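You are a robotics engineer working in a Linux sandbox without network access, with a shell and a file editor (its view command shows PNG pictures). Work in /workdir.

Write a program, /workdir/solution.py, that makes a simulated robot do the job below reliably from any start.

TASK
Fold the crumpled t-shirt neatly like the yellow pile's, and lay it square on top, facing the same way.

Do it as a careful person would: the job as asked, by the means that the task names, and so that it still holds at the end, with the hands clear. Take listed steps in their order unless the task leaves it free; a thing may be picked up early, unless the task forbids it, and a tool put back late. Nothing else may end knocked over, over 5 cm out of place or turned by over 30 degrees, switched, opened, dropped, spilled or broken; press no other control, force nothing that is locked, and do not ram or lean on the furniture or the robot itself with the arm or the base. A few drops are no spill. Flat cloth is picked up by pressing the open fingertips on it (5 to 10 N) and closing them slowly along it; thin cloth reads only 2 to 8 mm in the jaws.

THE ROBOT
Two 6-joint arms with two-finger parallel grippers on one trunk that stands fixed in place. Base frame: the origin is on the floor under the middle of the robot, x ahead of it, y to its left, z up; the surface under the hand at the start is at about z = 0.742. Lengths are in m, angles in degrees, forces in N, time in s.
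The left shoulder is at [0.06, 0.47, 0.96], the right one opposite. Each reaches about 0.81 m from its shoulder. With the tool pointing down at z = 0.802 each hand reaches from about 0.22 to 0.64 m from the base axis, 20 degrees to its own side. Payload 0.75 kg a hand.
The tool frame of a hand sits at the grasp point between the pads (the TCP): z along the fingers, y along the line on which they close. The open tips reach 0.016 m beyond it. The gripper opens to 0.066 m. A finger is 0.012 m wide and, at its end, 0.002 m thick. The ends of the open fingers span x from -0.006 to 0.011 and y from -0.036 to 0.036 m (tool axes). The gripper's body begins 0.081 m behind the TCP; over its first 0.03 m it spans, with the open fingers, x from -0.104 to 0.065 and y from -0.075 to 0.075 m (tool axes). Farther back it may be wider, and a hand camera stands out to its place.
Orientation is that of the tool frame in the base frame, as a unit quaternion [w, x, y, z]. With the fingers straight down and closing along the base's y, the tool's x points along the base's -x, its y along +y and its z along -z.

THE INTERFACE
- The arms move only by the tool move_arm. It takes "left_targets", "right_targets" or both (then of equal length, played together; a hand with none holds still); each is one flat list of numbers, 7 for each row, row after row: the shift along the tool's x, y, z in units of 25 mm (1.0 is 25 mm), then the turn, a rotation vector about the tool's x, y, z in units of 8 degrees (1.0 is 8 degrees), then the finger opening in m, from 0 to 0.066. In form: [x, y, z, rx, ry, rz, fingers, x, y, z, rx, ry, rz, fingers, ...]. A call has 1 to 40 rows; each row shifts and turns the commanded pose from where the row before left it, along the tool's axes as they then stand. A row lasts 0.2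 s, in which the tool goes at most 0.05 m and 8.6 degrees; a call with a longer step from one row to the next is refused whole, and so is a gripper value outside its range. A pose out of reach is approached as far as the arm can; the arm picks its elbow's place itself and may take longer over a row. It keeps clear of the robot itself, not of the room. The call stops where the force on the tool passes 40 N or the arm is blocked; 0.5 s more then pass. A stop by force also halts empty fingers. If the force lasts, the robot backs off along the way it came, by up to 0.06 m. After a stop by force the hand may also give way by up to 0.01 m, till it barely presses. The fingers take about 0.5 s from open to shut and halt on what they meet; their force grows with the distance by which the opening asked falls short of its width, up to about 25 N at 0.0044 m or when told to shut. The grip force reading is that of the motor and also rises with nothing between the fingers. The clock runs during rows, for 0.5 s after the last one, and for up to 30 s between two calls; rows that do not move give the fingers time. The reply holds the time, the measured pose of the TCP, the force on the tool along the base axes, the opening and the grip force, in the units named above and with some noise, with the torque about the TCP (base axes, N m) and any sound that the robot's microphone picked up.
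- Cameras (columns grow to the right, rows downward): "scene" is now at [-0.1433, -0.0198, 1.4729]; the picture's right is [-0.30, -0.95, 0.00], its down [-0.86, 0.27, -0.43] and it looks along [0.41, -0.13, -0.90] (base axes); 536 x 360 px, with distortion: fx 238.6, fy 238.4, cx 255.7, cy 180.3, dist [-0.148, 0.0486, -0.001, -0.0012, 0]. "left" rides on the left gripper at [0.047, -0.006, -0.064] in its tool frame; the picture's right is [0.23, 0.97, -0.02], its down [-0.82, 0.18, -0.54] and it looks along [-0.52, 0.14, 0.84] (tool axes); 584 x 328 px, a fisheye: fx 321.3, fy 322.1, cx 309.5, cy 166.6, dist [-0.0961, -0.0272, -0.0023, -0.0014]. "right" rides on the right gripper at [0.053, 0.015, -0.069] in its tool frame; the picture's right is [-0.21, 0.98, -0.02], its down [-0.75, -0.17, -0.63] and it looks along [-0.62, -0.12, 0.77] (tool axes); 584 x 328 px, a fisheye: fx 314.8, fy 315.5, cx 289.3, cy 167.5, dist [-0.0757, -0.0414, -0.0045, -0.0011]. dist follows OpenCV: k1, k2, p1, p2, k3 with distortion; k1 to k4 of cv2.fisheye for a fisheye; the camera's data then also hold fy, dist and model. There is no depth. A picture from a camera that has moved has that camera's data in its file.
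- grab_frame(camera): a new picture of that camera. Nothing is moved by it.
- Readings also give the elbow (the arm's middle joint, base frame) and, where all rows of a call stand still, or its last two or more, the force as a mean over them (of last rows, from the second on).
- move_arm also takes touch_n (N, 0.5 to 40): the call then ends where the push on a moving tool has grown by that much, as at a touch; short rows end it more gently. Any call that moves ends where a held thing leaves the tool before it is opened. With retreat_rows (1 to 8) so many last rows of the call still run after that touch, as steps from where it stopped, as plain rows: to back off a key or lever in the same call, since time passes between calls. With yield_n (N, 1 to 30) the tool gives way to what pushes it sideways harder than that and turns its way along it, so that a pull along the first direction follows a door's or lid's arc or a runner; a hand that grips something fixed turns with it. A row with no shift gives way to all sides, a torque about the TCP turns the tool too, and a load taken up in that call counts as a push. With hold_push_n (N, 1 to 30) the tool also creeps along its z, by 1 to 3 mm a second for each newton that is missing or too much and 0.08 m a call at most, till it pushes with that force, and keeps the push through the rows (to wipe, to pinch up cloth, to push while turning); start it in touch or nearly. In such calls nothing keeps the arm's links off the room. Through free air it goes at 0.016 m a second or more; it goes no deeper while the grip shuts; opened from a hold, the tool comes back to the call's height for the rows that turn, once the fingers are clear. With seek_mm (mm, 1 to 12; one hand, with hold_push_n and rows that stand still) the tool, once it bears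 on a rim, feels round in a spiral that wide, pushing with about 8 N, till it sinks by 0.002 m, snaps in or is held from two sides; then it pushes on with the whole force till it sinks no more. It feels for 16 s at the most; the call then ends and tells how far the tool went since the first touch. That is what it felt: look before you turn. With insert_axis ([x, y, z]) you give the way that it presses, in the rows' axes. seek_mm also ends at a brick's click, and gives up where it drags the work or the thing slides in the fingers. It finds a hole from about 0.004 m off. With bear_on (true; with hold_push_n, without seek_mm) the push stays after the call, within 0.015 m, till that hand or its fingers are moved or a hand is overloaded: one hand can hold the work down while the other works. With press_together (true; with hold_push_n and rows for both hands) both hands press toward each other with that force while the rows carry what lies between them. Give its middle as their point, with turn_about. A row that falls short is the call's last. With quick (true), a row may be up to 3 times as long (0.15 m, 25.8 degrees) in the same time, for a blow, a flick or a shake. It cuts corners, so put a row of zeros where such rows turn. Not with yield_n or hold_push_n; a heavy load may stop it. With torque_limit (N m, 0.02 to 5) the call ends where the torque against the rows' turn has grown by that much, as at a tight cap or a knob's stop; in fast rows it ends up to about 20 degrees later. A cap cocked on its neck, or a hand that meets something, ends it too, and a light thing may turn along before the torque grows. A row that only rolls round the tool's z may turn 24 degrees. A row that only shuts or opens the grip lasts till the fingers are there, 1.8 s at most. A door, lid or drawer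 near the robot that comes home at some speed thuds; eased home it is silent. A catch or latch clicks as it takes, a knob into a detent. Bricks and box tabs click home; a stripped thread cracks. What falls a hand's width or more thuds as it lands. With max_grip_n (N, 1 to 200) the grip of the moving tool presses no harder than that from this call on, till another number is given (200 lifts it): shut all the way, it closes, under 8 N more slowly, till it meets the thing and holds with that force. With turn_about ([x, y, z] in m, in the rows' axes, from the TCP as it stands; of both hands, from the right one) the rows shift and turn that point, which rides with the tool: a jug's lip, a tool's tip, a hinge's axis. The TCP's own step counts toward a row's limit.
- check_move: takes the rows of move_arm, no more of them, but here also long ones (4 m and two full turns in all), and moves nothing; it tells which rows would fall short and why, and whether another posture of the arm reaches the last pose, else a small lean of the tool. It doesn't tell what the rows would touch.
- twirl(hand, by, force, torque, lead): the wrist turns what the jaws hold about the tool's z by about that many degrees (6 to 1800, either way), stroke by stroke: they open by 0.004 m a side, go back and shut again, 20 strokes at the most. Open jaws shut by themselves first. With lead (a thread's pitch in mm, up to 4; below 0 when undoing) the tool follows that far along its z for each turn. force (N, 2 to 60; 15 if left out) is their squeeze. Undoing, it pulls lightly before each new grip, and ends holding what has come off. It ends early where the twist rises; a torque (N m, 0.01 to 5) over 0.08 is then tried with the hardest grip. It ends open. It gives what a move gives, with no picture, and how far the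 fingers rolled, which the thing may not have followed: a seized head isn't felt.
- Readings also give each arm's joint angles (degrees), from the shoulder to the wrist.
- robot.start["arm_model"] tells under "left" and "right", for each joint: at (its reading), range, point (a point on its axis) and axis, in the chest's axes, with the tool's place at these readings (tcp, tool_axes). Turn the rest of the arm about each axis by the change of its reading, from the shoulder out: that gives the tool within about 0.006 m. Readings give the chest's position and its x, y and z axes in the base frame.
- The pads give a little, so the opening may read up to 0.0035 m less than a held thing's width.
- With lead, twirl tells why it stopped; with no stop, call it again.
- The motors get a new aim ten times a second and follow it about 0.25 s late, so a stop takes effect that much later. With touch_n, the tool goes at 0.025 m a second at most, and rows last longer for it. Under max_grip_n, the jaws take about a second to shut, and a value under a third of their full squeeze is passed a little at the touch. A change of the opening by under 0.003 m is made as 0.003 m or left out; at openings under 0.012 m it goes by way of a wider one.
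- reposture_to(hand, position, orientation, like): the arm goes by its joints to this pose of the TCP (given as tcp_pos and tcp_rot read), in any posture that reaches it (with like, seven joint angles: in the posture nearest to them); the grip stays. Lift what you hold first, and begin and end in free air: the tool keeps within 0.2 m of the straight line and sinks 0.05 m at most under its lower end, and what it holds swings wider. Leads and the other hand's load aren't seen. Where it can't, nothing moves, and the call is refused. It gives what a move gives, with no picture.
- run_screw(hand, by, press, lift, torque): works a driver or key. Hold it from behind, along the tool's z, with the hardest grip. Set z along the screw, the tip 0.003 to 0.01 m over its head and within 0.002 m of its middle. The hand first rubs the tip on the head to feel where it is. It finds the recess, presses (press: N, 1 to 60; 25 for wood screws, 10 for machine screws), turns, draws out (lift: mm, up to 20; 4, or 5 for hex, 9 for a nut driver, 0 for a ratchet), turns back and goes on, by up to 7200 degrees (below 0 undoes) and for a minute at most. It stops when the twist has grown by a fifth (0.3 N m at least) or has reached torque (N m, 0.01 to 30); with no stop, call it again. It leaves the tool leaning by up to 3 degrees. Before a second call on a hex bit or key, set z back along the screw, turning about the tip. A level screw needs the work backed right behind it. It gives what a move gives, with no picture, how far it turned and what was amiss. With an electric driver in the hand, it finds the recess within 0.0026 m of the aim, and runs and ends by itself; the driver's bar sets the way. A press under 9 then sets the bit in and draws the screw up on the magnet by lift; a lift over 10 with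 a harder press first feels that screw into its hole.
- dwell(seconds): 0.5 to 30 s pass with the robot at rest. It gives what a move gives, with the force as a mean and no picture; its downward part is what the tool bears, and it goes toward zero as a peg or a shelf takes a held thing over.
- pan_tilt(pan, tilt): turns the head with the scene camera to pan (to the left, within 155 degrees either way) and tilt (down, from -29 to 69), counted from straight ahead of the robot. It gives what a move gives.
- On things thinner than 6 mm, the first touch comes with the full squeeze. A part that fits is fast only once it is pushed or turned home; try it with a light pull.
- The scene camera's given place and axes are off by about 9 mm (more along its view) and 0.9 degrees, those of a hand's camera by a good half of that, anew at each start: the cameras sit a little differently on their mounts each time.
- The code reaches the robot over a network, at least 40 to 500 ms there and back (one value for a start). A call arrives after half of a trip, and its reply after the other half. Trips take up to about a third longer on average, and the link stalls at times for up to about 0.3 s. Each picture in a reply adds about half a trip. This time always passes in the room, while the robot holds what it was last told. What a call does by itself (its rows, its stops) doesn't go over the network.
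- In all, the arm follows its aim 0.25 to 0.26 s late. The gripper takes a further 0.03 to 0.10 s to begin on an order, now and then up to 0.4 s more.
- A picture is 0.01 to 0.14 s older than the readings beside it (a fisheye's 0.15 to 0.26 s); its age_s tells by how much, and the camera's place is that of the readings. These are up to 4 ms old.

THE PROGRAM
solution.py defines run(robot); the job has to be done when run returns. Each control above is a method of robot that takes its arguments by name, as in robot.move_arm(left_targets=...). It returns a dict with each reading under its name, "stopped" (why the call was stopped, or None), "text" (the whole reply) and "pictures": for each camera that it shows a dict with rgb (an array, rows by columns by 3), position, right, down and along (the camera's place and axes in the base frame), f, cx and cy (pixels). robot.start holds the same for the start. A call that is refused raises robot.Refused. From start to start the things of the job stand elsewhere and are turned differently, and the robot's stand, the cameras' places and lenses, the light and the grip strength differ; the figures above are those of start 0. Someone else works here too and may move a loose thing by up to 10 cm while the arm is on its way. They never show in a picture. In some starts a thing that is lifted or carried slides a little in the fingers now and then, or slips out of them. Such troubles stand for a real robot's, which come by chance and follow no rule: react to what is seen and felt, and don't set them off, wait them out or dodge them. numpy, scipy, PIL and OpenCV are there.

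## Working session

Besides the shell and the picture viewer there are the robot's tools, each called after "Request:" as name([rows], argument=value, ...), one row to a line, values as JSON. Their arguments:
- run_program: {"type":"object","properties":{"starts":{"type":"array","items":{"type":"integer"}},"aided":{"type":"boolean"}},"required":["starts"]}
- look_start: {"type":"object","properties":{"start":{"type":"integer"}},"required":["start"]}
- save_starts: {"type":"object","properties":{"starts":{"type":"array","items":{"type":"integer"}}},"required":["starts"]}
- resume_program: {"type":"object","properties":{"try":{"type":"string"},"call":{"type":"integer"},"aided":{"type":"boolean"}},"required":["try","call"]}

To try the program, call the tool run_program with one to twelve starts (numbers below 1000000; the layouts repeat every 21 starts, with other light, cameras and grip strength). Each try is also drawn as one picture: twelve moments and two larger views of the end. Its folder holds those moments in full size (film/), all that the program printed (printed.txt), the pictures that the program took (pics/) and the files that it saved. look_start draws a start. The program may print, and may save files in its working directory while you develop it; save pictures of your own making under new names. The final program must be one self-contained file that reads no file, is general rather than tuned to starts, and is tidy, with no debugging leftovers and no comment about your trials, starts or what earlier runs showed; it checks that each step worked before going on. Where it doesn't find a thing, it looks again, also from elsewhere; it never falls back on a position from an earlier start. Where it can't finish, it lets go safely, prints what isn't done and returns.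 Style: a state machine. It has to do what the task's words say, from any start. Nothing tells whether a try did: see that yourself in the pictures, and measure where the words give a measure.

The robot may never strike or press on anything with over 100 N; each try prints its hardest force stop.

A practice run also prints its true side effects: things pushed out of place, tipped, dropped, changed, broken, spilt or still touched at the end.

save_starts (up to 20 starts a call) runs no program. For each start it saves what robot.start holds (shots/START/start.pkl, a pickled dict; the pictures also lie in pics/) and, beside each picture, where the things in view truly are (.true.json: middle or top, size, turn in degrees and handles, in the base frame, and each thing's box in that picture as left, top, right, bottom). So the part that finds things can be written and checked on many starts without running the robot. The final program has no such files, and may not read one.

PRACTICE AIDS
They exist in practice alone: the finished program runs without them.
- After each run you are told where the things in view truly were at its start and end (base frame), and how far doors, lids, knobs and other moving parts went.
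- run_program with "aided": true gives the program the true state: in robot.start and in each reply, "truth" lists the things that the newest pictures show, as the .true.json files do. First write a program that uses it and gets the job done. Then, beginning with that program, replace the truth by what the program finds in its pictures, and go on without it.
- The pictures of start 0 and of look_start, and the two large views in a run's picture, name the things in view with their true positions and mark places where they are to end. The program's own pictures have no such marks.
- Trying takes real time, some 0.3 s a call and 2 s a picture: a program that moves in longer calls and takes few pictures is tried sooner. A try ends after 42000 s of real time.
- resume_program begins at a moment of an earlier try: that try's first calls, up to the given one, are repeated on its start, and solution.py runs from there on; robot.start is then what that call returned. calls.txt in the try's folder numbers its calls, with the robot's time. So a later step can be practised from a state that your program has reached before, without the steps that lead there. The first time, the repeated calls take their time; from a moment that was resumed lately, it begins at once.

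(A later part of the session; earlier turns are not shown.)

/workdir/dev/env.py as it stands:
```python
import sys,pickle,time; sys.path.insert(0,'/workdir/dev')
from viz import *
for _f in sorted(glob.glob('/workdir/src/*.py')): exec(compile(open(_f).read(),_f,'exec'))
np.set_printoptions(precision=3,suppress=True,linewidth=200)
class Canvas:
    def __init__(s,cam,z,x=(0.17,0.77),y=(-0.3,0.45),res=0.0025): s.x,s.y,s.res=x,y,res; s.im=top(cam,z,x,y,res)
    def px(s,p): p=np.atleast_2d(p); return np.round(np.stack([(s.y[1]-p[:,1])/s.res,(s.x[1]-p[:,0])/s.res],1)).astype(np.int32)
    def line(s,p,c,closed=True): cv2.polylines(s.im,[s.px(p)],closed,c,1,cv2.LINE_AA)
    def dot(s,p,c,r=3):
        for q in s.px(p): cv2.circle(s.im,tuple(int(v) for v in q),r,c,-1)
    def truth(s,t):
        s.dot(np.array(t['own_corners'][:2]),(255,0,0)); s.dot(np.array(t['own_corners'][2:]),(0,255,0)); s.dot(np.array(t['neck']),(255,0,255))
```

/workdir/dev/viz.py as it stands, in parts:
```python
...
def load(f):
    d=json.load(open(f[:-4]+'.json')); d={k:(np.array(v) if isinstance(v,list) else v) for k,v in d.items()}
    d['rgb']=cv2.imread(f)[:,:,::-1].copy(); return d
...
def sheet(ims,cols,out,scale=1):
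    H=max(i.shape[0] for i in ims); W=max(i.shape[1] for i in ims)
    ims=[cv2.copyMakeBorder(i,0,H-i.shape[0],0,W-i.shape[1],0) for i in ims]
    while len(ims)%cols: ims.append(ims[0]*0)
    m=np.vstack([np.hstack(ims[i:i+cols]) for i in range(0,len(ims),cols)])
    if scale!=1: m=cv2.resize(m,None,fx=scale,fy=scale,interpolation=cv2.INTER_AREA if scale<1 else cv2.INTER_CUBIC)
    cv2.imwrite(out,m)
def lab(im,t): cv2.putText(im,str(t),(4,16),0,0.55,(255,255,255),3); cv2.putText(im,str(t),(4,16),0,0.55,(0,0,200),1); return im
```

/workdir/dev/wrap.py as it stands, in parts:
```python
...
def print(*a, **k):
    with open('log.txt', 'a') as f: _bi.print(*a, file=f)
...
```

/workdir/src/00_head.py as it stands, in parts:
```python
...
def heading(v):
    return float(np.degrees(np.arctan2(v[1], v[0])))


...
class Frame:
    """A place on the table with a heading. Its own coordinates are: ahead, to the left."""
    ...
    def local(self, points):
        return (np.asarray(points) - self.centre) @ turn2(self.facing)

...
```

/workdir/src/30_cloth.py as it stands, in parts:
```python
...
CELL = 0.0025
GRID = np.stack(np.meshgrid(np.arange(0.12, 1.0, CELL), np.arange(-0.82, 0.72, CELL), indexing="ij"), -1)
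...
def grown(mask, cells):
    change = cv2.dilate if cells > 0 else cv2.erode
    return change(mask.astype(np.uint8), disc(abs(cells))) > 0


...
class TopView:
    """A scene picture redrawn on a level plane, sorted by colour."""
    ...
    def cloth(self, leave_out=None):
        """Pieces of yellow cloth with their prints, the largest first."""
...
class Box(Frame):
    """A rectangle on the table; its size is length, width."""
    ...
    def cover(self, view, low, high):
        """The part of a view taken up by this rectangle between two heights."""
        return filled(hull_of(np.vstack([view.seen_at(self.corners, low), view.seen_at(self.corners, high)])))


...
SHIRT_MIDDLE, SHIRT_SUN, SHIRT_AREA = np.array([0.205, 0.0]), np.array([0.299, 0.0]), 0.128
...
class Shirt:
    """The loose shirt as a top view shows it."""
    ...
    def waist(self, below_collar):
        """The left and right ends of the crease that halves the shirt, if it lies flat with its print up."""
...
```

View /workdir/m1.png

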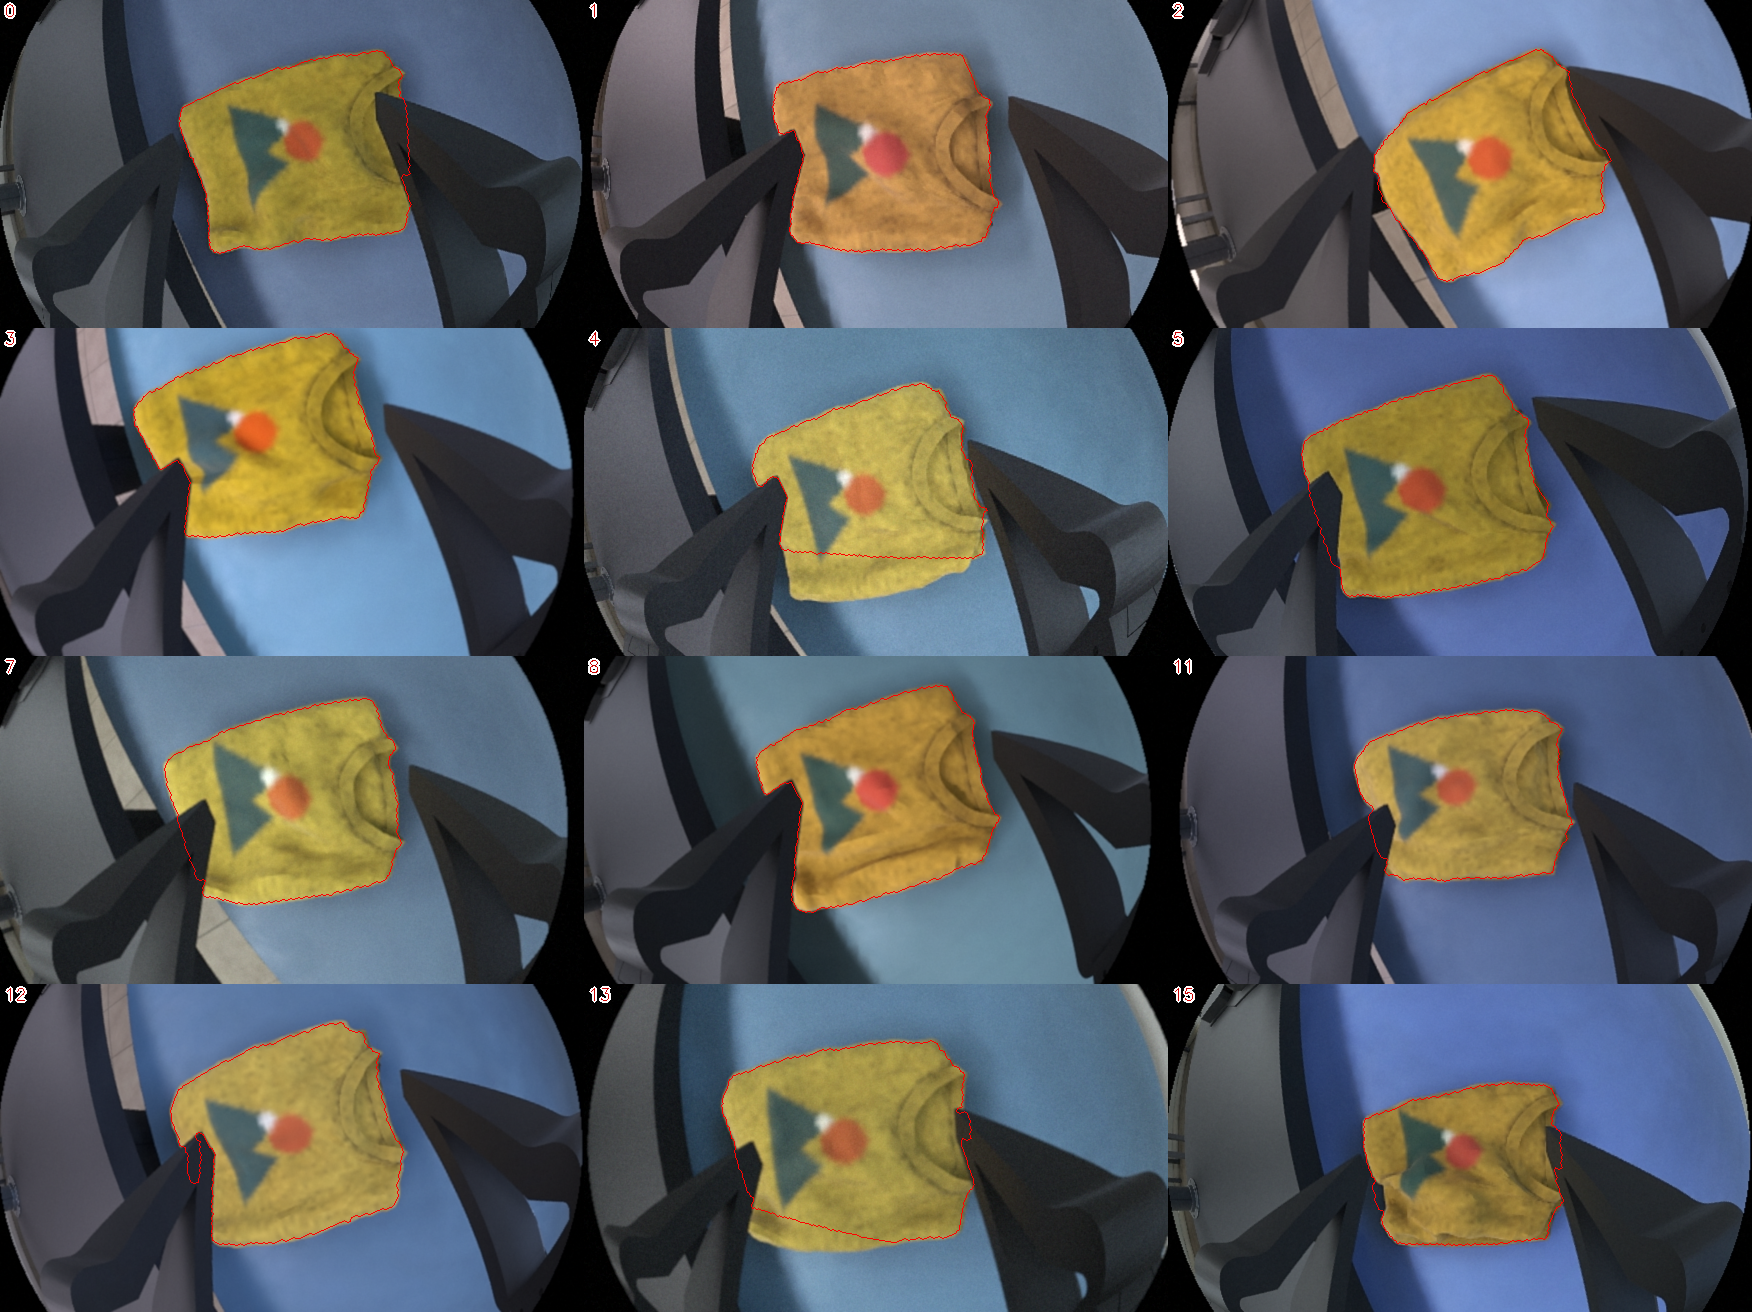

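```bash
cd /workdir && cp old/v037/20_camera.py src/ && cat > dev/t16.py <<'E'
import sys; sys.path.insert(0,'/workdir/dev')
from env import *
ims=[]
for run in sys.argv[1:]:
  for d in sorted(glob.glob(f'runs/{run}_start*'),key=lambda d:int(d.split('start')[1])):
    ev=pickle.load(open(d+'/ev.pkl','rb')); s=d.split('start')[1]
    for i,e in enumerate(ev):
        if e['kind']=='pic' and e['pile'] and e['memo'] and not e['memo']['halved'] and e['memo']['spreads'] and not e['memo']['pile_away']:
            P=Box(*e['pile']); v=TopView(e['cam'],e['zt']+0.006); pcs=v.cloth(leave_out=grown(P.cover(v,e['zt'],e['zt']+0.04),2))
            if not pcs: continue
            sh=Shirt(v,pcs[0])
            if sh.sun is None: print(run,s,i,'no sun',round(sh.area/SHIRT_AREA,3)); continue
            hems = np.array([sh.outline[(sh.sun.local(sh.outline) @ [-1, side]).argmax()] for side in (1, -1)])
            body = Frame(hems.mean(0), heading(hems[0] - hems[1]) - 90)
            u, w = body.local(GRID[sh.mask]).T
            b = w[np.abs(u - 0.36 * u.max()) < CELL]; k=P.size[0]/0.229
            print(run,s,i,'area',round(sh.area/SHIRT_AREA,3),round(sh.area/SHIRT_AREA/k**2,3),'len',u.max().round(3),'waist',np.array([b.max(),b.min()]),'span',np.array([w.max(),w.min()]),'sun',body.local(sh.sun.centre),round(sh.sun.facing-body.facing), sh.waist(0.2) is not None)
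            C=Canvas(e['cam'],e['zt']+0.006,(0.2,0.8),(-0.15,0.45),0.002); lab(C.im,f'{run} {s}'); ims.append(C.im)
sheet(ims,6,'m1.png')
E
python3 dev/t16.py 036 037; grep -h "HALVED" runs/037_start*/log.txt | cut -c1-140 | awk 'NR%2==1'
```

```text
036 0 5 area 1.011 0.974 len 0.381 waist [ 0.156 -0.159] span [ 0.201 -0.233] sun [ 0.277 -0.003] -7 True
036 1 5 area 1.053 1.101 len 0.38 waist [ 0.16  -0.161] span [ 0.243 -0.247] sun [0.271 0.001] -4 True
036 2 5 no sun 0.716
036 2 7 no sun 0.717
036 2 9 no sun 0.716
036 3 5 area 1.026 1.046 len 0.381 waist [ 0.155 -0.158] span [ 0.229 -0.246] sun [ 0.276 -0.009] -6 True
036 4 5 area 0.996 1.046 len 0.388 waist [ 0.147 -0.156] span [ 0.223 -0.242] sun [ 0.284 -0.016] -6 True
036 5 5 area 1.001 1.044 len 0.376 waist [ 0.152 -0.16 ] span [ 0.221 -0.243] sun [ 0.269 -0.002] -6 True
036 7 5 area 1.016 1.049 len 0.376 waist [ 0.156 -0.155] span [ 0.231 -0.245] sun [ 0.267 -0.011] -6 True
036 8 5 area 1.031 1.025 len 0.377 waist [ 0.158 -0.159] span [ 0.238 -0.236] sun [ 0.276 -0.001] -6 True
036 11 5 area 0.966 0.98 len 0.386 waist [ 0.147 -0.157] span [ 0.182 -0.236] sun [ 0.285 -0.018] -4 True
036 13 5 area 1.013 1.052 len 0.373 waist [ 0.151 -0.163] span [ 0.233 -0.246] sun [ 0.262 -0.005] -4 True
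036 15 5 area 0.94 0.944 len 0.389 waist [ 0.142 -0.154] span [ 0.173 -0.239] sun [ 0.291 -0.026] -6 True
036 19 5 area 1.01 1.008 len 0.378 waist [ 0.152 -0.161] span [ 0.232 -0.246] sun [ 0.271 -0.004] -6 True
037 0 5 area 0.964 0.937 len 0.386 waist [ 0.154 -0.148] span [ 0.222 -0.201] sun [ 0.287 -0.006] -6 True
037 1 5 area 1.042 1.085 len 0.377 waist [ 0.156 -0.163] span [ 0.236 -0.25 ] sun [ 0.271 -0.007] -5 True
037 2 5 area 1.01 0.989 len 0.381 waist [ 0.147 -0.161] span [ 0.216 -0.257] sun [ 0.277 -0.017] -8 True
037 2 7 area 0.993 0.972 len 0.367 waist [ 0.144 -0.168] span [ 0.214 -0.262] sun [ 0.265 -0.021] -8 True
037 2 9 area 0.987 0.964 len 0.363 waist [ 0.144 -0.168] span [ 0.214 -0.262] sun [ 0.261 -0.021] -7 True
037 3 5 area 1.039 1.056 len 0.383 waist [ 0.153 -0.162] span [ 0.227 -0.247] sun [ 0.279 -0.012] -6 True
037 4 5 area 1.021 1.068 len 0.386 waist [ 0.154 -0.151] span [ 0.231 -0.245] sun [ 0.284 -0.012] -6 True
037 5 5 area 0.973 1.017 len 0.37 waist [ 0.154 -0.155] span [ 0.224 -0.244] sun [ 0.269 -0.006] -8 True
037 7 5 area 1.012 1.047 len 0.379 waist [ 0.149 -0.163] span [ 0.217 -0.235] sun [ 0.272 -0.025] -9 True
037 8 5 area 1.037 1.033 len 0.379 waist [ 0.151 -0.164] span [ 0.238 -0.24 ] sun [ 0.273 -0.007] -9 True
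037 11 5 area 0.943 0.964 len 0.387 waist [ 0.148 -0.152] span [ 0.191 -0.203] sun [ 0.285 -0.009] -2 True
037 12 5 area 0.913 0.944 len 0.377 waist [ 0.146 -0.151] span [ 0.193 -0.192] sun [ 0.276 -0.014] -3 True
037 13 5 area 1.037 1.075 len 0.384 waist [ 0.145 -0.168] span [ 0.222 -0.258] sun [ 0.276 -0.018] -5 True
037 15 5 area 0.89 0.895 len 0.376 waist [ 0.143 -0.15 ] span [ 0.178 -0.188] sun [ 0.278 -0.018] -6 True
HALVED 0.57 (array([0.443, 0.122]), -69.3, array([0.23 , 0.193]), array([-0.001,  0.   ]))
HALVED 0.59 (array([0.421, 0.136]), -69.6, array([0.217, 0.186]), array([ 0.002, -0.   ]))
HALVED 0.55 (array([0.423, 0.126]), -70.2, array([0.226, 0.187]), array([-0.004, -0.   ]))
HALVED 0.54 (array([0.422, 0.136]), -69.3, array([0.21 , 0.186]), array([ 0.005, -0.   ]))
HALVED 0.55 (array([0.426, 0.138]), -69.1, array([0.211, 0.186]), array([-0.006, -0.   ]))
HALVED 0.49 (array([0.427, 0.129]), -69.3, array([0.215, 0.189]), array([0., 0.]))
HALVED 0.57 (array([0.445, 0.137]), -68.7, array([0.226, 0.191]), array([0.004, 0.   ]))
HALVED 0.55 (array([0.418, 0.132]), -68.5, array([0.221, 0.187]), array([-0.002, -0.   ]))
HALVED 0.54 (array([0.42 , 0.135]), -69.2, array([0.213, 0.185]), array([0., 0.]))
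HALVED 0.57 (array([0.428, 0.133]), -68.9, array([0.222, 0.185]), array([-0., -0.]))
HALVED 0.58 (array([0.409, 0.132]), -69.5, array([0.218, 0.186]), array([-0.002, -0.   ]))
HALVED 0.58 (array([0.431, 0.135]), -68.4, array([0.223, 0.19 ]), array([0.002, 0.   ]))
```

View /workdir/m1.png

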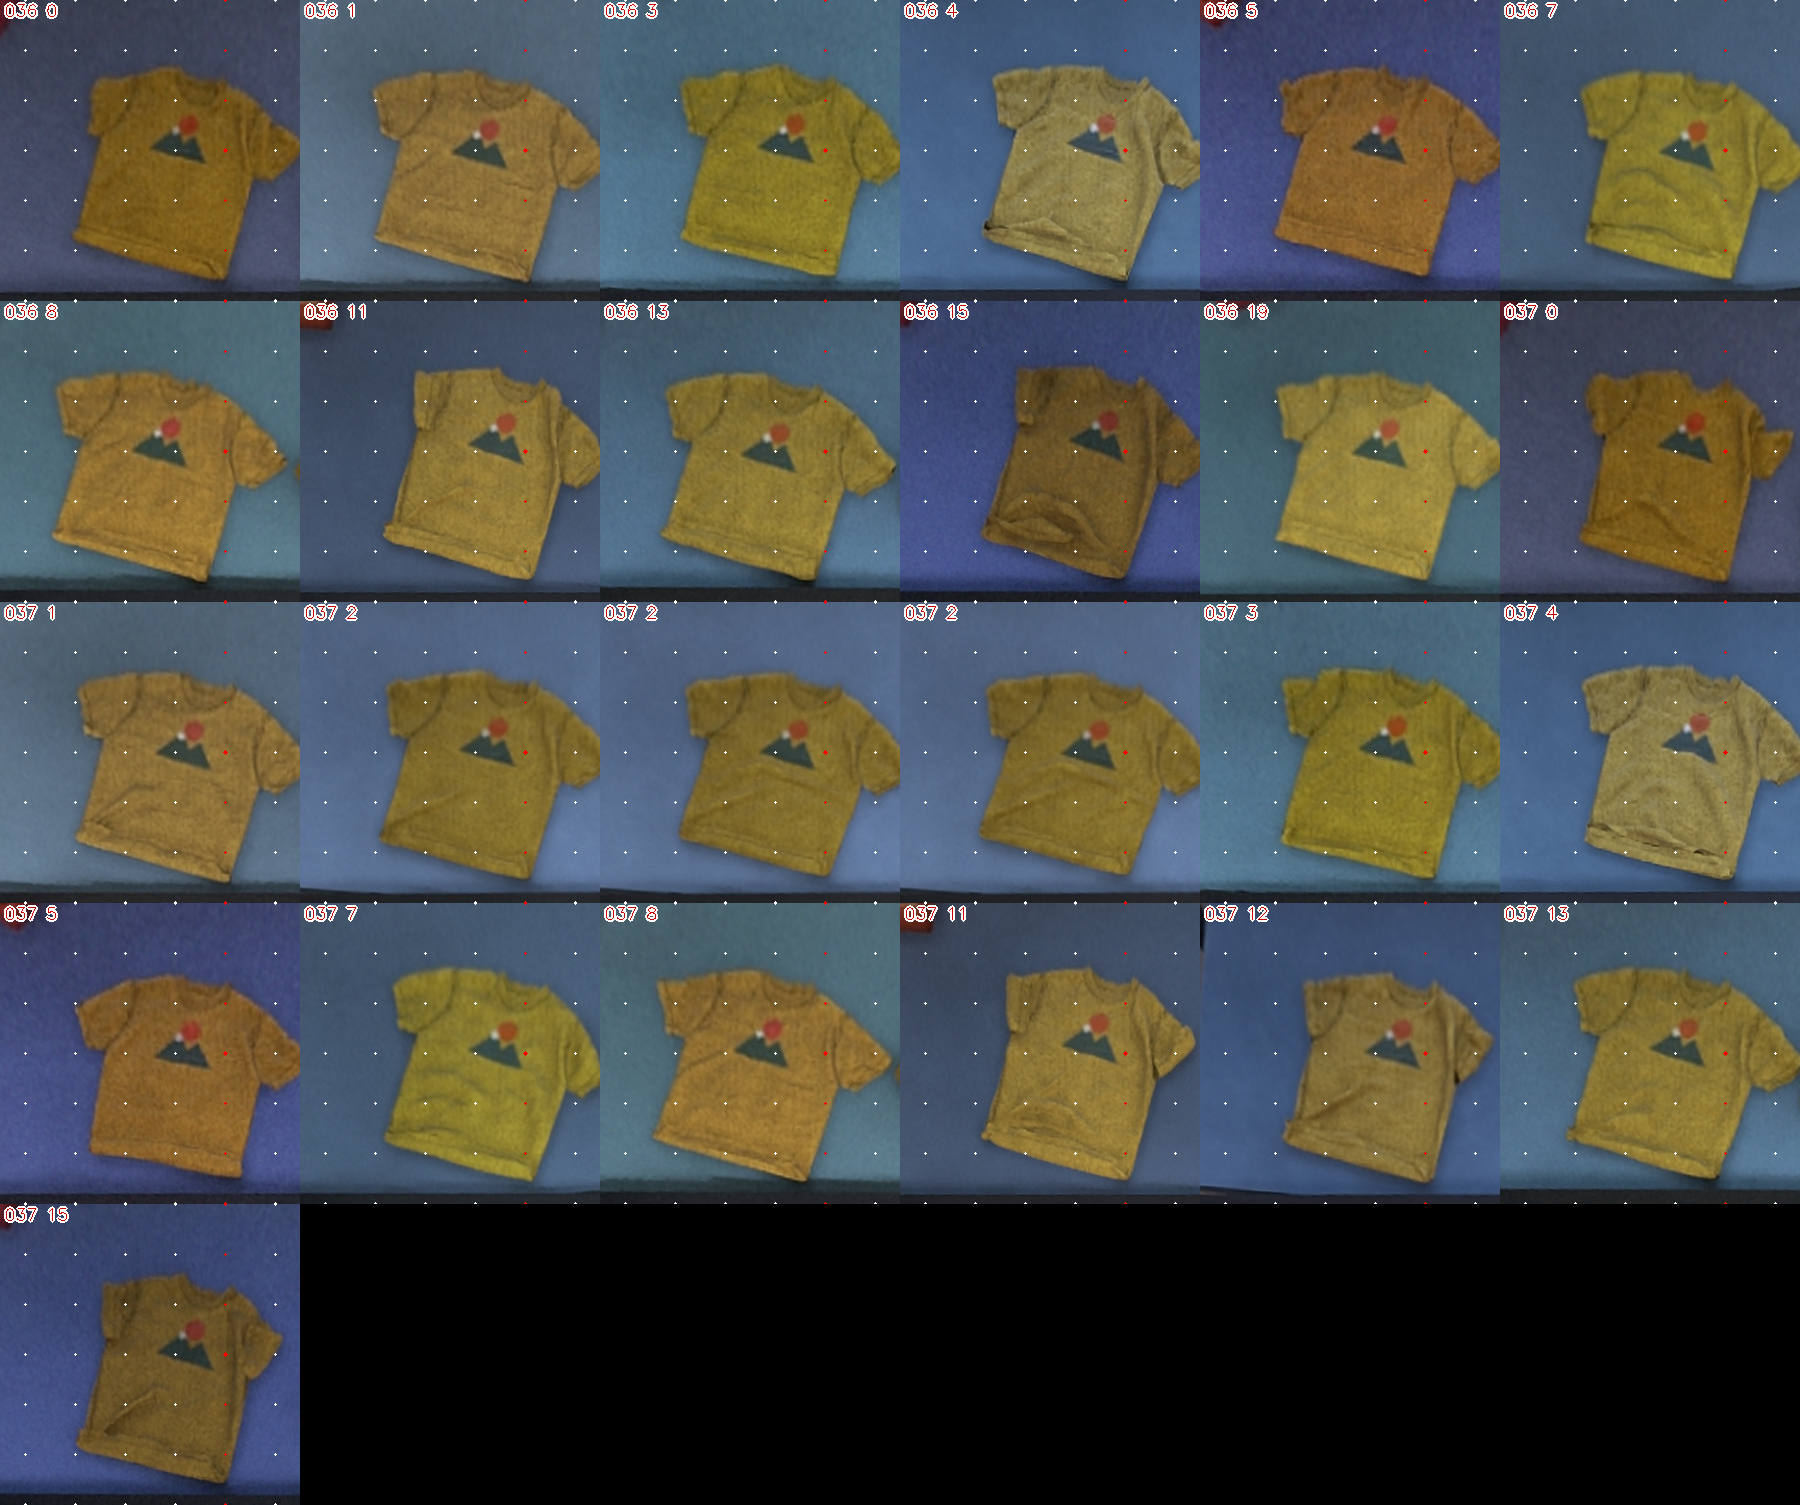

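```bash
cd /workdir && diff -r src old/v037 && echo same; for s in 0 11 12 15 1 3; do echo "== $s"; awk '/STATE spread_by_hem/{f=1} /STATE fold_in_half/{if(f)exit} f{print}' runs/037_start$s/log.txt | tail -n +12 | cut -c1-170 | head -n 16; done
```

```text
same
== 0
  #38 t=63.8 w=660 rows=6 {'hold_push_n': 6} 
       l goal [  0.65    0.242   0.75  -40.641  16.   ] err [-0. -1. -5.] F [-3.6, 0.8, 6.8] M [0.0, 0.03, -0.03] w 0.0028 9.2 J [19, 64, 0, 42, 7, 59, -24]
       r goal [ 0.579 -0.019  0.75  39.359 34.   ] err [2. 8. 4.] F [-0.8, 0.2, 7.2] M [0.01, 0.12, 0.03] w 0.0044 4.0 J [42, 63, 0, 49, -3, 33, 5]
  #39 t=67.3 w=725 rows=14  
       l goal [  0.74    0.174   1.202 -40.276   0.   ] err [  5.  -1. -30.] F [5.2, -1.7, 1.5] M [-0.0, 0.04, 0.0] w 0.0024 8.1 J [23, 42, 0, 35, 0, 22, -17]
       r goal [ 0.671 -0.085  1.202 39.724  0.   ] err [  7.  12. -36.] F [5.7, 3.8, 1.9] M [-0.05, 0.06, 0.06] w 0.0042 3.6 J [34, 40, 0, 34, -2, 34, -6]
  #40 t=72.6 w=804 rows=23  
       l goal [  0.33    0.284   0.756 -40.276   0.   ] err [ 2.  0. -1.] F [0.1, -1.2, 0.1] M [-0.02, 0.03, -0.03] w 0.0024 8.3 J [34, 21, 0, 124, 0, 34, -6]
       r goal [ 0.26   0.025  0.756 39.724  0.   ] err [ 2. -3. -4.] F [1.1, 1.2, 1.6] M [0.0, 0.0, 0.0] w 0.0042 4.1 J [68, 51, 0, 66, 0, 64, 28]
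  #41 t=74.1 w=829 rows=3  
       l goal [  0.33    0.284   0.826 -40.276   0.   ] err [ -6.   5. -12.] F [0.6, 0.2, -0.8] M [-0.03, -0.04, 0.02] w 0.0404 0.0 J [34, 12, 0, 123, 0, 47, -6]
       r goal [ 0.26   0.025  0.826 39.724  0.   ] err [ -1. -10. -27.] F [-0.3, -0.2, -1.4] M [-0.02, -0.06, 0.01] w 0.0402 0.0 J [68, 47, 0, 63, 0, 73, 28]
STATE assess call 41 wall 829
  #42 t=76.9 w=832 rows=10 {'quick': True} 
       l goal [0.27 0.52 1.04 0.   0.  ] err [-4. -2. -6.] F [-0.4, -0.6, -1.2] M [-0.06, -0.0, -0.03] w 0.0404 0.2 J [-13, -26, 0, 117, 0, 90, -13]
       r goal [ 0.27 -0.6   1.06  0.    0.  ] err [ 2.  0. -3.] F [0.0, 0.9, -0.9] M [0.01, -0.04, 0.03] w 0.0402 0.0 J [-30, -21, 0, 109, 0, 93, -31]
== 11
  #38 t=64.6 w=652 rows=6 {'hold_push_n': 6} 
       l goal [  0.636   0.224   0.758 -56.903  16.   ] err [-0. -2. -3.] F [-3.5, 1.0, 7.8] M [-0.03, -0.01, -0.0] w 0.002 23.7 J [20, 61, 0, 47, 11, 60, -42]
       r goal [ 0.536 -0.026  0.756 38.097 20.   ] err [-1.  3. -4.] F [-2.6, -2.4, 7.2] M [-0.01, -0.03, 0.03] w 0.0031 24.2 J [43, 61, 0, 47, -2, 51, 6]
  #39 t=68.4 w=717 rows=15  
       l goal [  0.74    0.159   1.209 -49.63    0.   ] err [  5.   0. -24.] F [3.3, -0.8, 1.1] M [0.05, 0.02, 0.04] w 0.002 23.6 J [24, 40, 0, 40, 2, 15, -27]
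       r goal [ 0.671 -0.099  1.209 45.37   0.   ] err [  5.   7. -34.] F [1.0, 1.1, -0.2] M [-0.03, 0.05, 0.0] w 0.0031 24.3 J [31, 37, 0, 37, 1, 35, -15]
  #40 t=73.7 w=801 rows=23  
       l goal [  0.33    0.269   0.763 -49.63    0.   ] err [ 2.  1. -3.] F [-0.1, -1.1, 1.3] M [-0.01, -0.04, -0.0] w 0.002 24.8 J [36, 21, 0, 124, 0, 36, -14]
       r goal [ 0.26   0.011  0.763 45.37   0.   ] err [ 2. -2. -4.] F [-0.1, 0.6, 0.5] M [0.0, 0.03, -0.02] w 0.0031 24.4 J [67, 46, 0, 74, 0, 60, 21]
  #41 t=75.2 w=820 rows=3  
       l goal [  0.33    0.269   0.833 -49.63    0.   ] err [ -4.   6. -13.] F [-0.4, 0.3, -1.9] M [-0.06, -0.05, -0.02] w 0.04 0.0 J [36, 11, 0, 123, 0, 48, -13]
       r goal [ 0.26   0.011  0.833 45.37   0.   ] err [ -2.  -8. -24.] F [0.0, -0.7, -1.0] M [-0.0, 0.01, -0.02] w 0.04 0.0 J [67, 42, 0, 72, 0, 69, 22]
STATE assess call 41 wall 820
  #42 t=77.8 w=822 rows=9 {'quick': True} 
       l goal [0.27 0.52 1.04 0.   0.  ] err [ -2.  -2. -11.] F [-0.9, -0.1, -1.4] M [0.04, -0.03, -0.01] w 0.04 0.1 J [-14, -27, 0, 119, 0, 89, -15]
       r goal [ 0.27 -0.6   1.06  0.    0.  ] err [-4.  4. -6.] F [-1.4, 1.0, -0.4] M [-0.02, 0.02, -0.0] w 0.04 0.1 J [-32, -21, 0, 109, 0, 92, -32]
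== 12
  #39 t=62.0 w=593 rows=6 {'hold_push_n': 6} 
       l goal [  0.639   0.23    0.75  -52.491  16.   ] err [-2. -5. -7.] F [-5.3, 1.1, 8.0] M [-0.01, 0.05, 0.03] w 0.0021 19.8 J [20, 63, 0, 46, 10, 59, -37]
       r goal [ 0.558 -0.017  0.748 37.509 28.   ] err [ 3. -0. -3.] F [-4.4, -3.0, 7.7] M [-0.02, 0.02, -0.0] w 0.0032 22.0 J [43, 63, 0, 48, -4, 41, 8]
  #40 t=65.5 w=671 rows=14  
       l goal [  0.74    0.159   1.2   -50.127   0.   ] err [  5.  -2. -27.] F [-1.5, 1.3, -0.5] M [0.03, 0.06, 0.01] w 0.0021 19.6 J [24, 42, 0, 36, 1, 20, -27]
       r goal [ 0.671 -0.099  1.2   39.873  0.   ] err [  5.   6. -34.] F [0.4, 0.4, 0.2] M [-0.08, -0.0, -0.0] w 0.0032 22.3 J [31, 37, 0, 37, 1, 36, -9]
  #41 t=70.8 w=760 rows=23  
       l goal [  0.33    0.269   0.754 -50.127   0.   ] err [ 1.  1. -2.] F [0.2, -0.1, 0.3] M [-0.01, 0.0, 0.01] w 0.0021 19.9 J [36, 22, 0, 123, 0, 35, -14]
       r goal [ 0.26   0.011  0.754 39.873  0.   ] err [ 2.  0. -4.] F [1.0, 0.6, 0.7] M [-0.03, -0.01, -0.03] w 0.0032 22.1 J [67, 48, 0, 73, 0, 59, 27]
  #42 t=72.3 w=781 rows=3  
       l goal [  0.33    0.269   0.824 -50.127   0.   ] err [ -5.   6. -10.] F [0.9, 1.5, -1.3] M [-0.02, -0.01, 0.01] w 0.0403 0.0 J [36, 12, 0, 123, -1, 47, -14]
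       r goal [ 0.26   0.011  0.824 39.873  0.   ] err [ -2.  -7. -22.] F [-0.1, 0.1, -1.3] M [-0.04, 0.03, -0.02] w 0.0399 0.1 J [67, 42, 0, 72, 0, 68, 27]
STATE assess call 42 wall 781
  #43 t=74.8 w=786 rows=9 {'quick': True} 
       l goal [0.27 0.52 1.04 0.   0.  ] err [ -0.  -1. -10.] F [-0.8, -0.1, -1.9] M [-0.03, -0.04, -0.04] w 0.0403 0.1 J [-14, -26, 0, 118, 0, 89, -14]
       r goal [ 0.27 -0.6   1.06  0.    0.  ] err [ 0.  4. -9.] F [-1.6, -0.6, -0.6] M [-0.01, 0.01, 0.02] w 0.0399 0.0 J [-32, -20, 0, 109, 0, 92, -32]
== 15
  #38 t=59.0 w=629 rows=6 {'hold_push_n': 6} 
       l goal [  0.644   0.232   0.744 -44.537  18.   ] err [ 2. -2. -6.] F [-4.6, 0.6, 6.9] M [-0.01, 0.08, -0.02] w 0.0032 5.3 J [20, 63, 0, 47, 9, 55, -29]
       r goal [ 0.557 -0.03   0.739 30.463 28.   ] err [ 2.  9. -0.] F [-1.9, -1.6, 8.1] M [-0.06, 0.1, -0.0] w 0.0035 8.1 J [44, 65, 0, 46, -9, 42, 18]
  #39 t=62.5 w=699 rows=14  
       l goal [  0.74    0.167   1.193 -40.299   0.   ] err [  6.  -4. -30.] F [1.0, -0.8, -0.5] M [0.01, 0.07, -0.0] w 0.003 4.4 J [25, 43, 0, 35, -2, 23, -15]
       r goal [ 0.671 -0.092  1.193 34.701  0.   ] err [  4.   5. -33.] F [3.8, 2.2, 0.9] M [-0.04, 0.03, 0.03] w 0.0035 8.6 J [32, 40, 0, 34, -1, 36, -2]
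  #40 t=67.7 w=779 rows=23  
       l goal [  0.33    0.277   0.747 -40.299   0.   ] err [-0. -0. -4.] F [0.2, -0.7, 0.8] M [0.01, -0.01, 0.01] w 0.0028 4.5 J [37, 23, 0, 124, -1, 32, -4]
       r goal [ 0.26   0.018  0.747 34.701  0.   ] err [ 1. -3. -4.] F [0.1, 0.4, 0.0] M [-0.05, -0.0, 0.04] w 0.0035 7.6 J [68, 51, 0, 67, 0, 62, 33]
  #41 t=69.1 w=798 rows=3  
       l goal [  0.33    0.277   0.817 -40.299   0.   ] err [ -5.   4. -14.] F [0.3, -0.4, -1.6] M [-0.01, -0.02, -0.0] w 0.0398 0.1 J [37, 14, 0, 123, -1, 45, -4]
       r goal [ 0.26   0.018  0.817 34.701  0.   ] err [ -3. -12. -22.] F [-1.3, 0.0, -0.5] M [0.01, -0.04, -0.01] w 0.0405 0.0 J [68, 46, 0, 67, 0, 70, 33]
STATE assess call 41 wall 798
  #42 t=71.7 w=802 rows=10 {'quick': True} 
       l goal [0.27 0.52 1.04 0.   0.  ] err [ -4.  -0. -12.] F [-0.1, 0.7, -1.2] M [-0.04, -0.02, -0.04] w 0.0398 0.0 J [-12, -27, 0, 119, 0, 89, -13]
       r goal [ 0.27 -0.6   1.06  0.    0.  ] err [-5.  2. -4.] F [-1.0, 0.3, -1.4] M [-0.05, -0.06, -0.0] w 0.0405 0.1 J [-30, -22, 0, 110, 0, 93, -30]
== 1
  #38 t=67.6 w=738 rows=6 {'hold_push_n': 6} 
       l goal [  0.647   0.233   0.749 -43.765  16.   ] err [-5. -6. -4.] F [-4.1, 1.2, 6.9] M [0.06, 0.08, -0.03] w 0.0028 32.5 J [21, 62, 0, 46, 8, 58, -26]
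       r goal [ 0.559 -0.028  0.75  31.235 26.   ] err [-4.  5. -6.] F [-2.1, -4.1, 6.9] M [0.01, 0.06, -0.01] w 0.004 3.3 J [43, 63, 0, 46, -7, 45, 15]
  #39 t=71.2 w=802 rows=14  
       l goal [  0.74    0.159   1.2   -39.671   0.   ] err [  6.  -2. -32.] F [1.7, -1.4, -0.1] M [0.03, 0.03, 0.01] w 0.0028 33.3 J [25, 42, 0, 38, -1, 18, -14]
       r goal [ 0.671 -0.099  1.2   35.329  0.   ] err [  7.   7. -36.] F [0.1, 0.1, -1.9] M [-0.02, 0.06, -0.01] w 0.0028 33.2 J [31, 40, 0, 32, 0, 39, -4]
  #40 t=76.5 w=885 rows=23  
       l goal [  0.33    0.269   0.754 -39.671   0.   ] err [ 2.  3. -4.] F [0.5, -0.9, 1.0] M [-0.0, -0.03, -0.04] w 0.0028 32.9 J [37, 22, 0, 123, 0, 34, -3]
       r goal [ 0.26   0.011  0.754 35.329  0.   ] err [ 3.  1. -2.] F [0.0, 1.3, 0.1] M [0.0, -0.02, 0.03] w 0.0028 33.0 J [67, 48, 0, 70, 0, 62, 32]
  #41 t=78.0 w=917 rows=3  
       l goal [  0.33    0.269   0.824 -39.671   0.   ] err [ -3.   7. -11.] F [0.0, 0.5, -1.8] M [-0.03, -0.02, 0.05] w 0.0397 0.0 J [37, 12, 0, 122, -1, 47, -2]
       r goal [ 0.26   0.011  0.824 35.329  0.   ] err [ -1.  -7. -21.] F [-0.2, -0.8, -1.2] M [-0.02, -0.01, 0.01] w 0.0397 0.1 J [67, 44, 0, 70, 0, 70, 32]
STATE assess call 41 wall 917
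  #42 t=80.4 w=918 rows=9 {'quick': True} 
       l goal [0.27 0.52 1.04 0.   0.  ] err [ -2.   2. -10.] F [-0.1, -0.3, -1.1] M [-0.04, -0.02, -0.05] w 0.0397 0.0 J [-13, -27, 0, 119, 0, 89, -14]
       r goal [ 0.27 -0.6   1.06  0.    0.  ] err [-5.  4. -3.] F [-1.4, 0.1, -0.8] M [-0.0, -0.01, 0.05] w 0.0397 0.0 J [-31, -21, 0, 109, 0, 93, -31]
== 3
  #38 t=55.0 w=513 rows=6 {'hold_push_n': 6} 
       l goal [  0.638   0.217   0.747 -54.354  18.   ] err [-3. -5. -6.] F [-0.6, -0.2, 7.7] M [0.07, 0.07, -0.03] w 0.0029 33.2 J [21, 63, 0, 46, 12, 57, -39]
       r goal [ 0.529 -0.031  0.744 25.646 20.   ] err [-3.  7. -2.] F [-4.1, -3.5, 8.4] M [-0.0, 0.01, 0.0] w 0.003 32.3 J [46, 62, 0, 48, -8, 51, 24]
  #39 t=58.4 w=587 rows=14  
       l goal [  0.74    0.159   1.197 -44.485   0.   ] err [  7.  -1. -32.] F [2.3, -1.0, -0.9] M [0.03, 0.09, 0.01] w 0.0029 32.6 J [24, 43, 0, 35, 1, 20, -21]
       r goal [ 0.671 -0.099  1.197 35.515  0.   ] err [  9.   3. -35.] F [-0.6, -0.1, -1.5] M [-0.0, 0.05, 0.03] w 0.003 32.5 J [31, 39, 0, 35, 0, 38, -4]
  #40 t=63.6 w=674 rows=23  
       l goal [  0.33    0.269   0.751 -44.485   0.   ] err [ 4.  1. -2.] F [0.4, -1.2, 0.8] M [-0.02, -0.02, 0.03] w 0.0029 33.6 J [36, 23, 0, 123, 0, 34, -8]
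       r goal [ 0.26   0.011  0.751 35.515  0.   ] err [ 5. -3. -1.] F [1.3, 1.6, 0.6] M [-0.01, -0.01, -0.02] w 0.003 32.9 J [66, 48, 0, 73, 0, 60, 31]
  #41 t=65.0 w=696 rows=3  
       l goal [  0.33    0.269   0.821 -44.485   0.   ] err [ -4.   7. -13.] F [-0.6, 0.5, -1.1] M [0.02, 0.01, 0.05] w 0.0398 0.1 J [36, 13, 0, 122, 0, 46, -8]
       r goal [ 0.26   0.011  0.821 35.515  0.   ] err [  2. -12. -23.] F [-1.5, -0.6, -0.5] M [-0.01, 0.04, -0.01] w 0.04 0.0 J [66, 43, 0, 72, 0, 68, 32]
STATE assess call 41 wall 696
  #42 t=67.5 w=699 rows=9 {'quick': True} 
       l goal [0.27 0.52 1.04 0.   0.  ] err [-3.  1. -8.] F [-0.2, -1.3, -2.2] M [-0.03, 0.01, -0.03] w 0.0398 0.0 J [-14, -26, 0, 118, 0, 90, -14]
       r goal [ 0.27 -0.6   1.06  0.    0.  ] err [-3. -1. -5.] F [-1.2, 1.4, -1.9] M [0.02, 0.04, 0.02] w 0.04 0.1 J [-33, -20, 0, 109, 0, 93, -32]
```

```bash
cd /workdir && grep -H "^TOP" runs/037_start*/log.txt | sed 's/runs.037_start//;s/.log.txt//' | cut -c1-110; cat dev/side.py; ls runs/036_start1/film runs/036_start1/pics | head -n 50
```

```text
0:TOP raw 0.041 0.012 [[-109, -94], [91, -99], [100, 82], [-127, 59]]
0:TOP spread_ridge 0.034 0.012 [[-111, -98], [91, -100], [100, 82], [-128, 60]]
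0:TOP stroke_ridge 0.032 0.011 [[-113, -101], [91, -105], [100, 75], [-127, 57]]
1:TOP raw 0.04 0.011 [[-101, -80], [93, -88], [89, 103], [-105, 88]]
1:TOP stroke_ridge 0.047 0.01 [[-98, -123], [107, -101], [92, 80], [-105, 64]]
1:TOP spread_ridge 0.046 0.009 [[-98, -123], [102, -109], [92, 80], [-106, 64]]
11:TOP raw 0.033 0.012 [[-105, -75], [82, -78], [89, 91], [-116, 81]]
11:TOP stroke_ridge 0.035 0.011 [[-105, -104], [92, -100], [95, 61], [-115, 55]]
12:TOP raw 0.039 0.012 [[-111, 59], [-99, -100], [85, -94], [106, 81]]
12:TOP spread_ridge 0.034 0.011 [[-95, 75], [-100, -113], [87, -103], [105, 77]]
12:TOP stroke_ridge 0.046 0.007 [[-107, -126], [87, -127], [101, 61], [-87, 53]]
13:TOP raw 0.043 0.014 [[-103, -82], [91, -90], [87, 87], [-121, 71]]
13:TOP stroke_ridge 0.053 0.006 [[-107, -138], [120, -115], [82, 36], [-114, 22]]
13:TOP spread_ridge 0.049 0.004 [[-110, -135], [96, -143], [82, 36], [-114, 27]]
15:TOP raw 0.051 0.014 [[-90, -75], [82, -74], [110, 88], [-112, 75]]
15:TOP stroke_ridge 0.045 0.013 [[-91, -82], [80, -85], [106, 84], [-113, 68]]
2:TOP raw 0.038 0.01 [[-111, -126], [85, -101], [81, 72], [-164, 36]]
2:TOP spread_ridge 0.035 0.009 [[-112, -124], [86, -100], [80, 74], [-167, 36]]
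2:TOP stroke_ridge 0.033 0.008 [[-167, 35], [-111, -127], [87, -101], [81, 71]]
3:TOP raw 0.036 0.012 [[-103, -76], [85, -87], [90, 101], [-117, 73]]
3:TOP stroke_ridge 0.045 0.009 [[-98, -121], [124, -101], [73, 57], [-117, 25]]
4:TOP raw 0.038 0.011 [[-110, -89], [96, -88], [94, 88], [-108, 75]]
4:TOP stroke_ridge 0.04 0.01 [[-112, -103], [95, -99], [96, 78], [-112, 62]]
4:TOP spread_ridge 0.039 0.01 [[-112, -108], [98, -97], [97, 76], [-113, 60]]
5:TOP raw 0.036 0.011 [[-113, -87], [91, -99], [89, 93], [-115, 79]]
5:TOP spread_ridge 0.035 0.01 [[-111, -95], [88, -101], [90, 91], [-115, 79]]
5:TOP stroke_ridge 0.035 0.01 [[-113, -100], [90, -104], [90, 84], [-115, 75]]
7:TOP raw 0.042 0.014 [[-114, -77], [109, -55], [98, 100], [-120, 65]]
7:TOP stroke_ridge 0.047 0.013 [[-113, -100], [89, -98], [100, 83], [-116, 59]]
7:TOP spread_ridge 0.046 0.013 [[-114, -104], [90, -101], [100, 79], [-116, 58]]
8:TOP raw 0.036 0.01 [[-109, -93], [89, -76], [94, 101], [-114, 82]]
8:TOP stroke_ridge 0.05 0.01 [[-118, -106], [114, -86], [90, 81], [-109, 62]]
import sys; sys.path.insert(0,'/workdir/dev')
from viz import *
ims=[]
for d in sorted(glob.glob(f'runs/{sys.argv[1]}_start*'),key=lambda d:int(d.split('start')[1])):
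    for f in sorted(glob.glob(d+'/pics/*_left.png')+glob.glob(d+'/pics/*_right.png')):
        if '/000_' in f: continue
        a=cv2.imread(f); a=np.clip(a*(230/np.percentile(a,99)),0,255).astype(np.uint8); lab(a,d.split('start')[1]); ims.append(a)
sheet(ims,3,'m2.png')
runs/036_start1/film:
00_0s.png
01_8s.png
02_14s.png
03_30s.png
04_50s.png
05_66s.png
06_87s.png
07_104s.png
08_117s.png
09_148s.png
10_159s.png
11_168s.png

runs/036_start1/pics:
000_left.json
000_left.png
000_right.json
000_right.png
000_scene.json
000_scene.png
003_scene.json
003_scene.png
005_scene.json
005_scene.png
007_scene.json
007_scene.png
009_scene.json
009_scene.png
011_scene.json
011_scene.png
013_scene.json
013_scene.png
015_scene.json
015_scene.png
021_scene.json
021_scene.png
039_scene.json
039_scene.png
051_scene.json
051_scene.png
062_scene.json
062_scene.png
069_scene.json
069_scene.png
076_scene.json
076_scene.png
077_scene.json
077_scene.png
091_left.json
```

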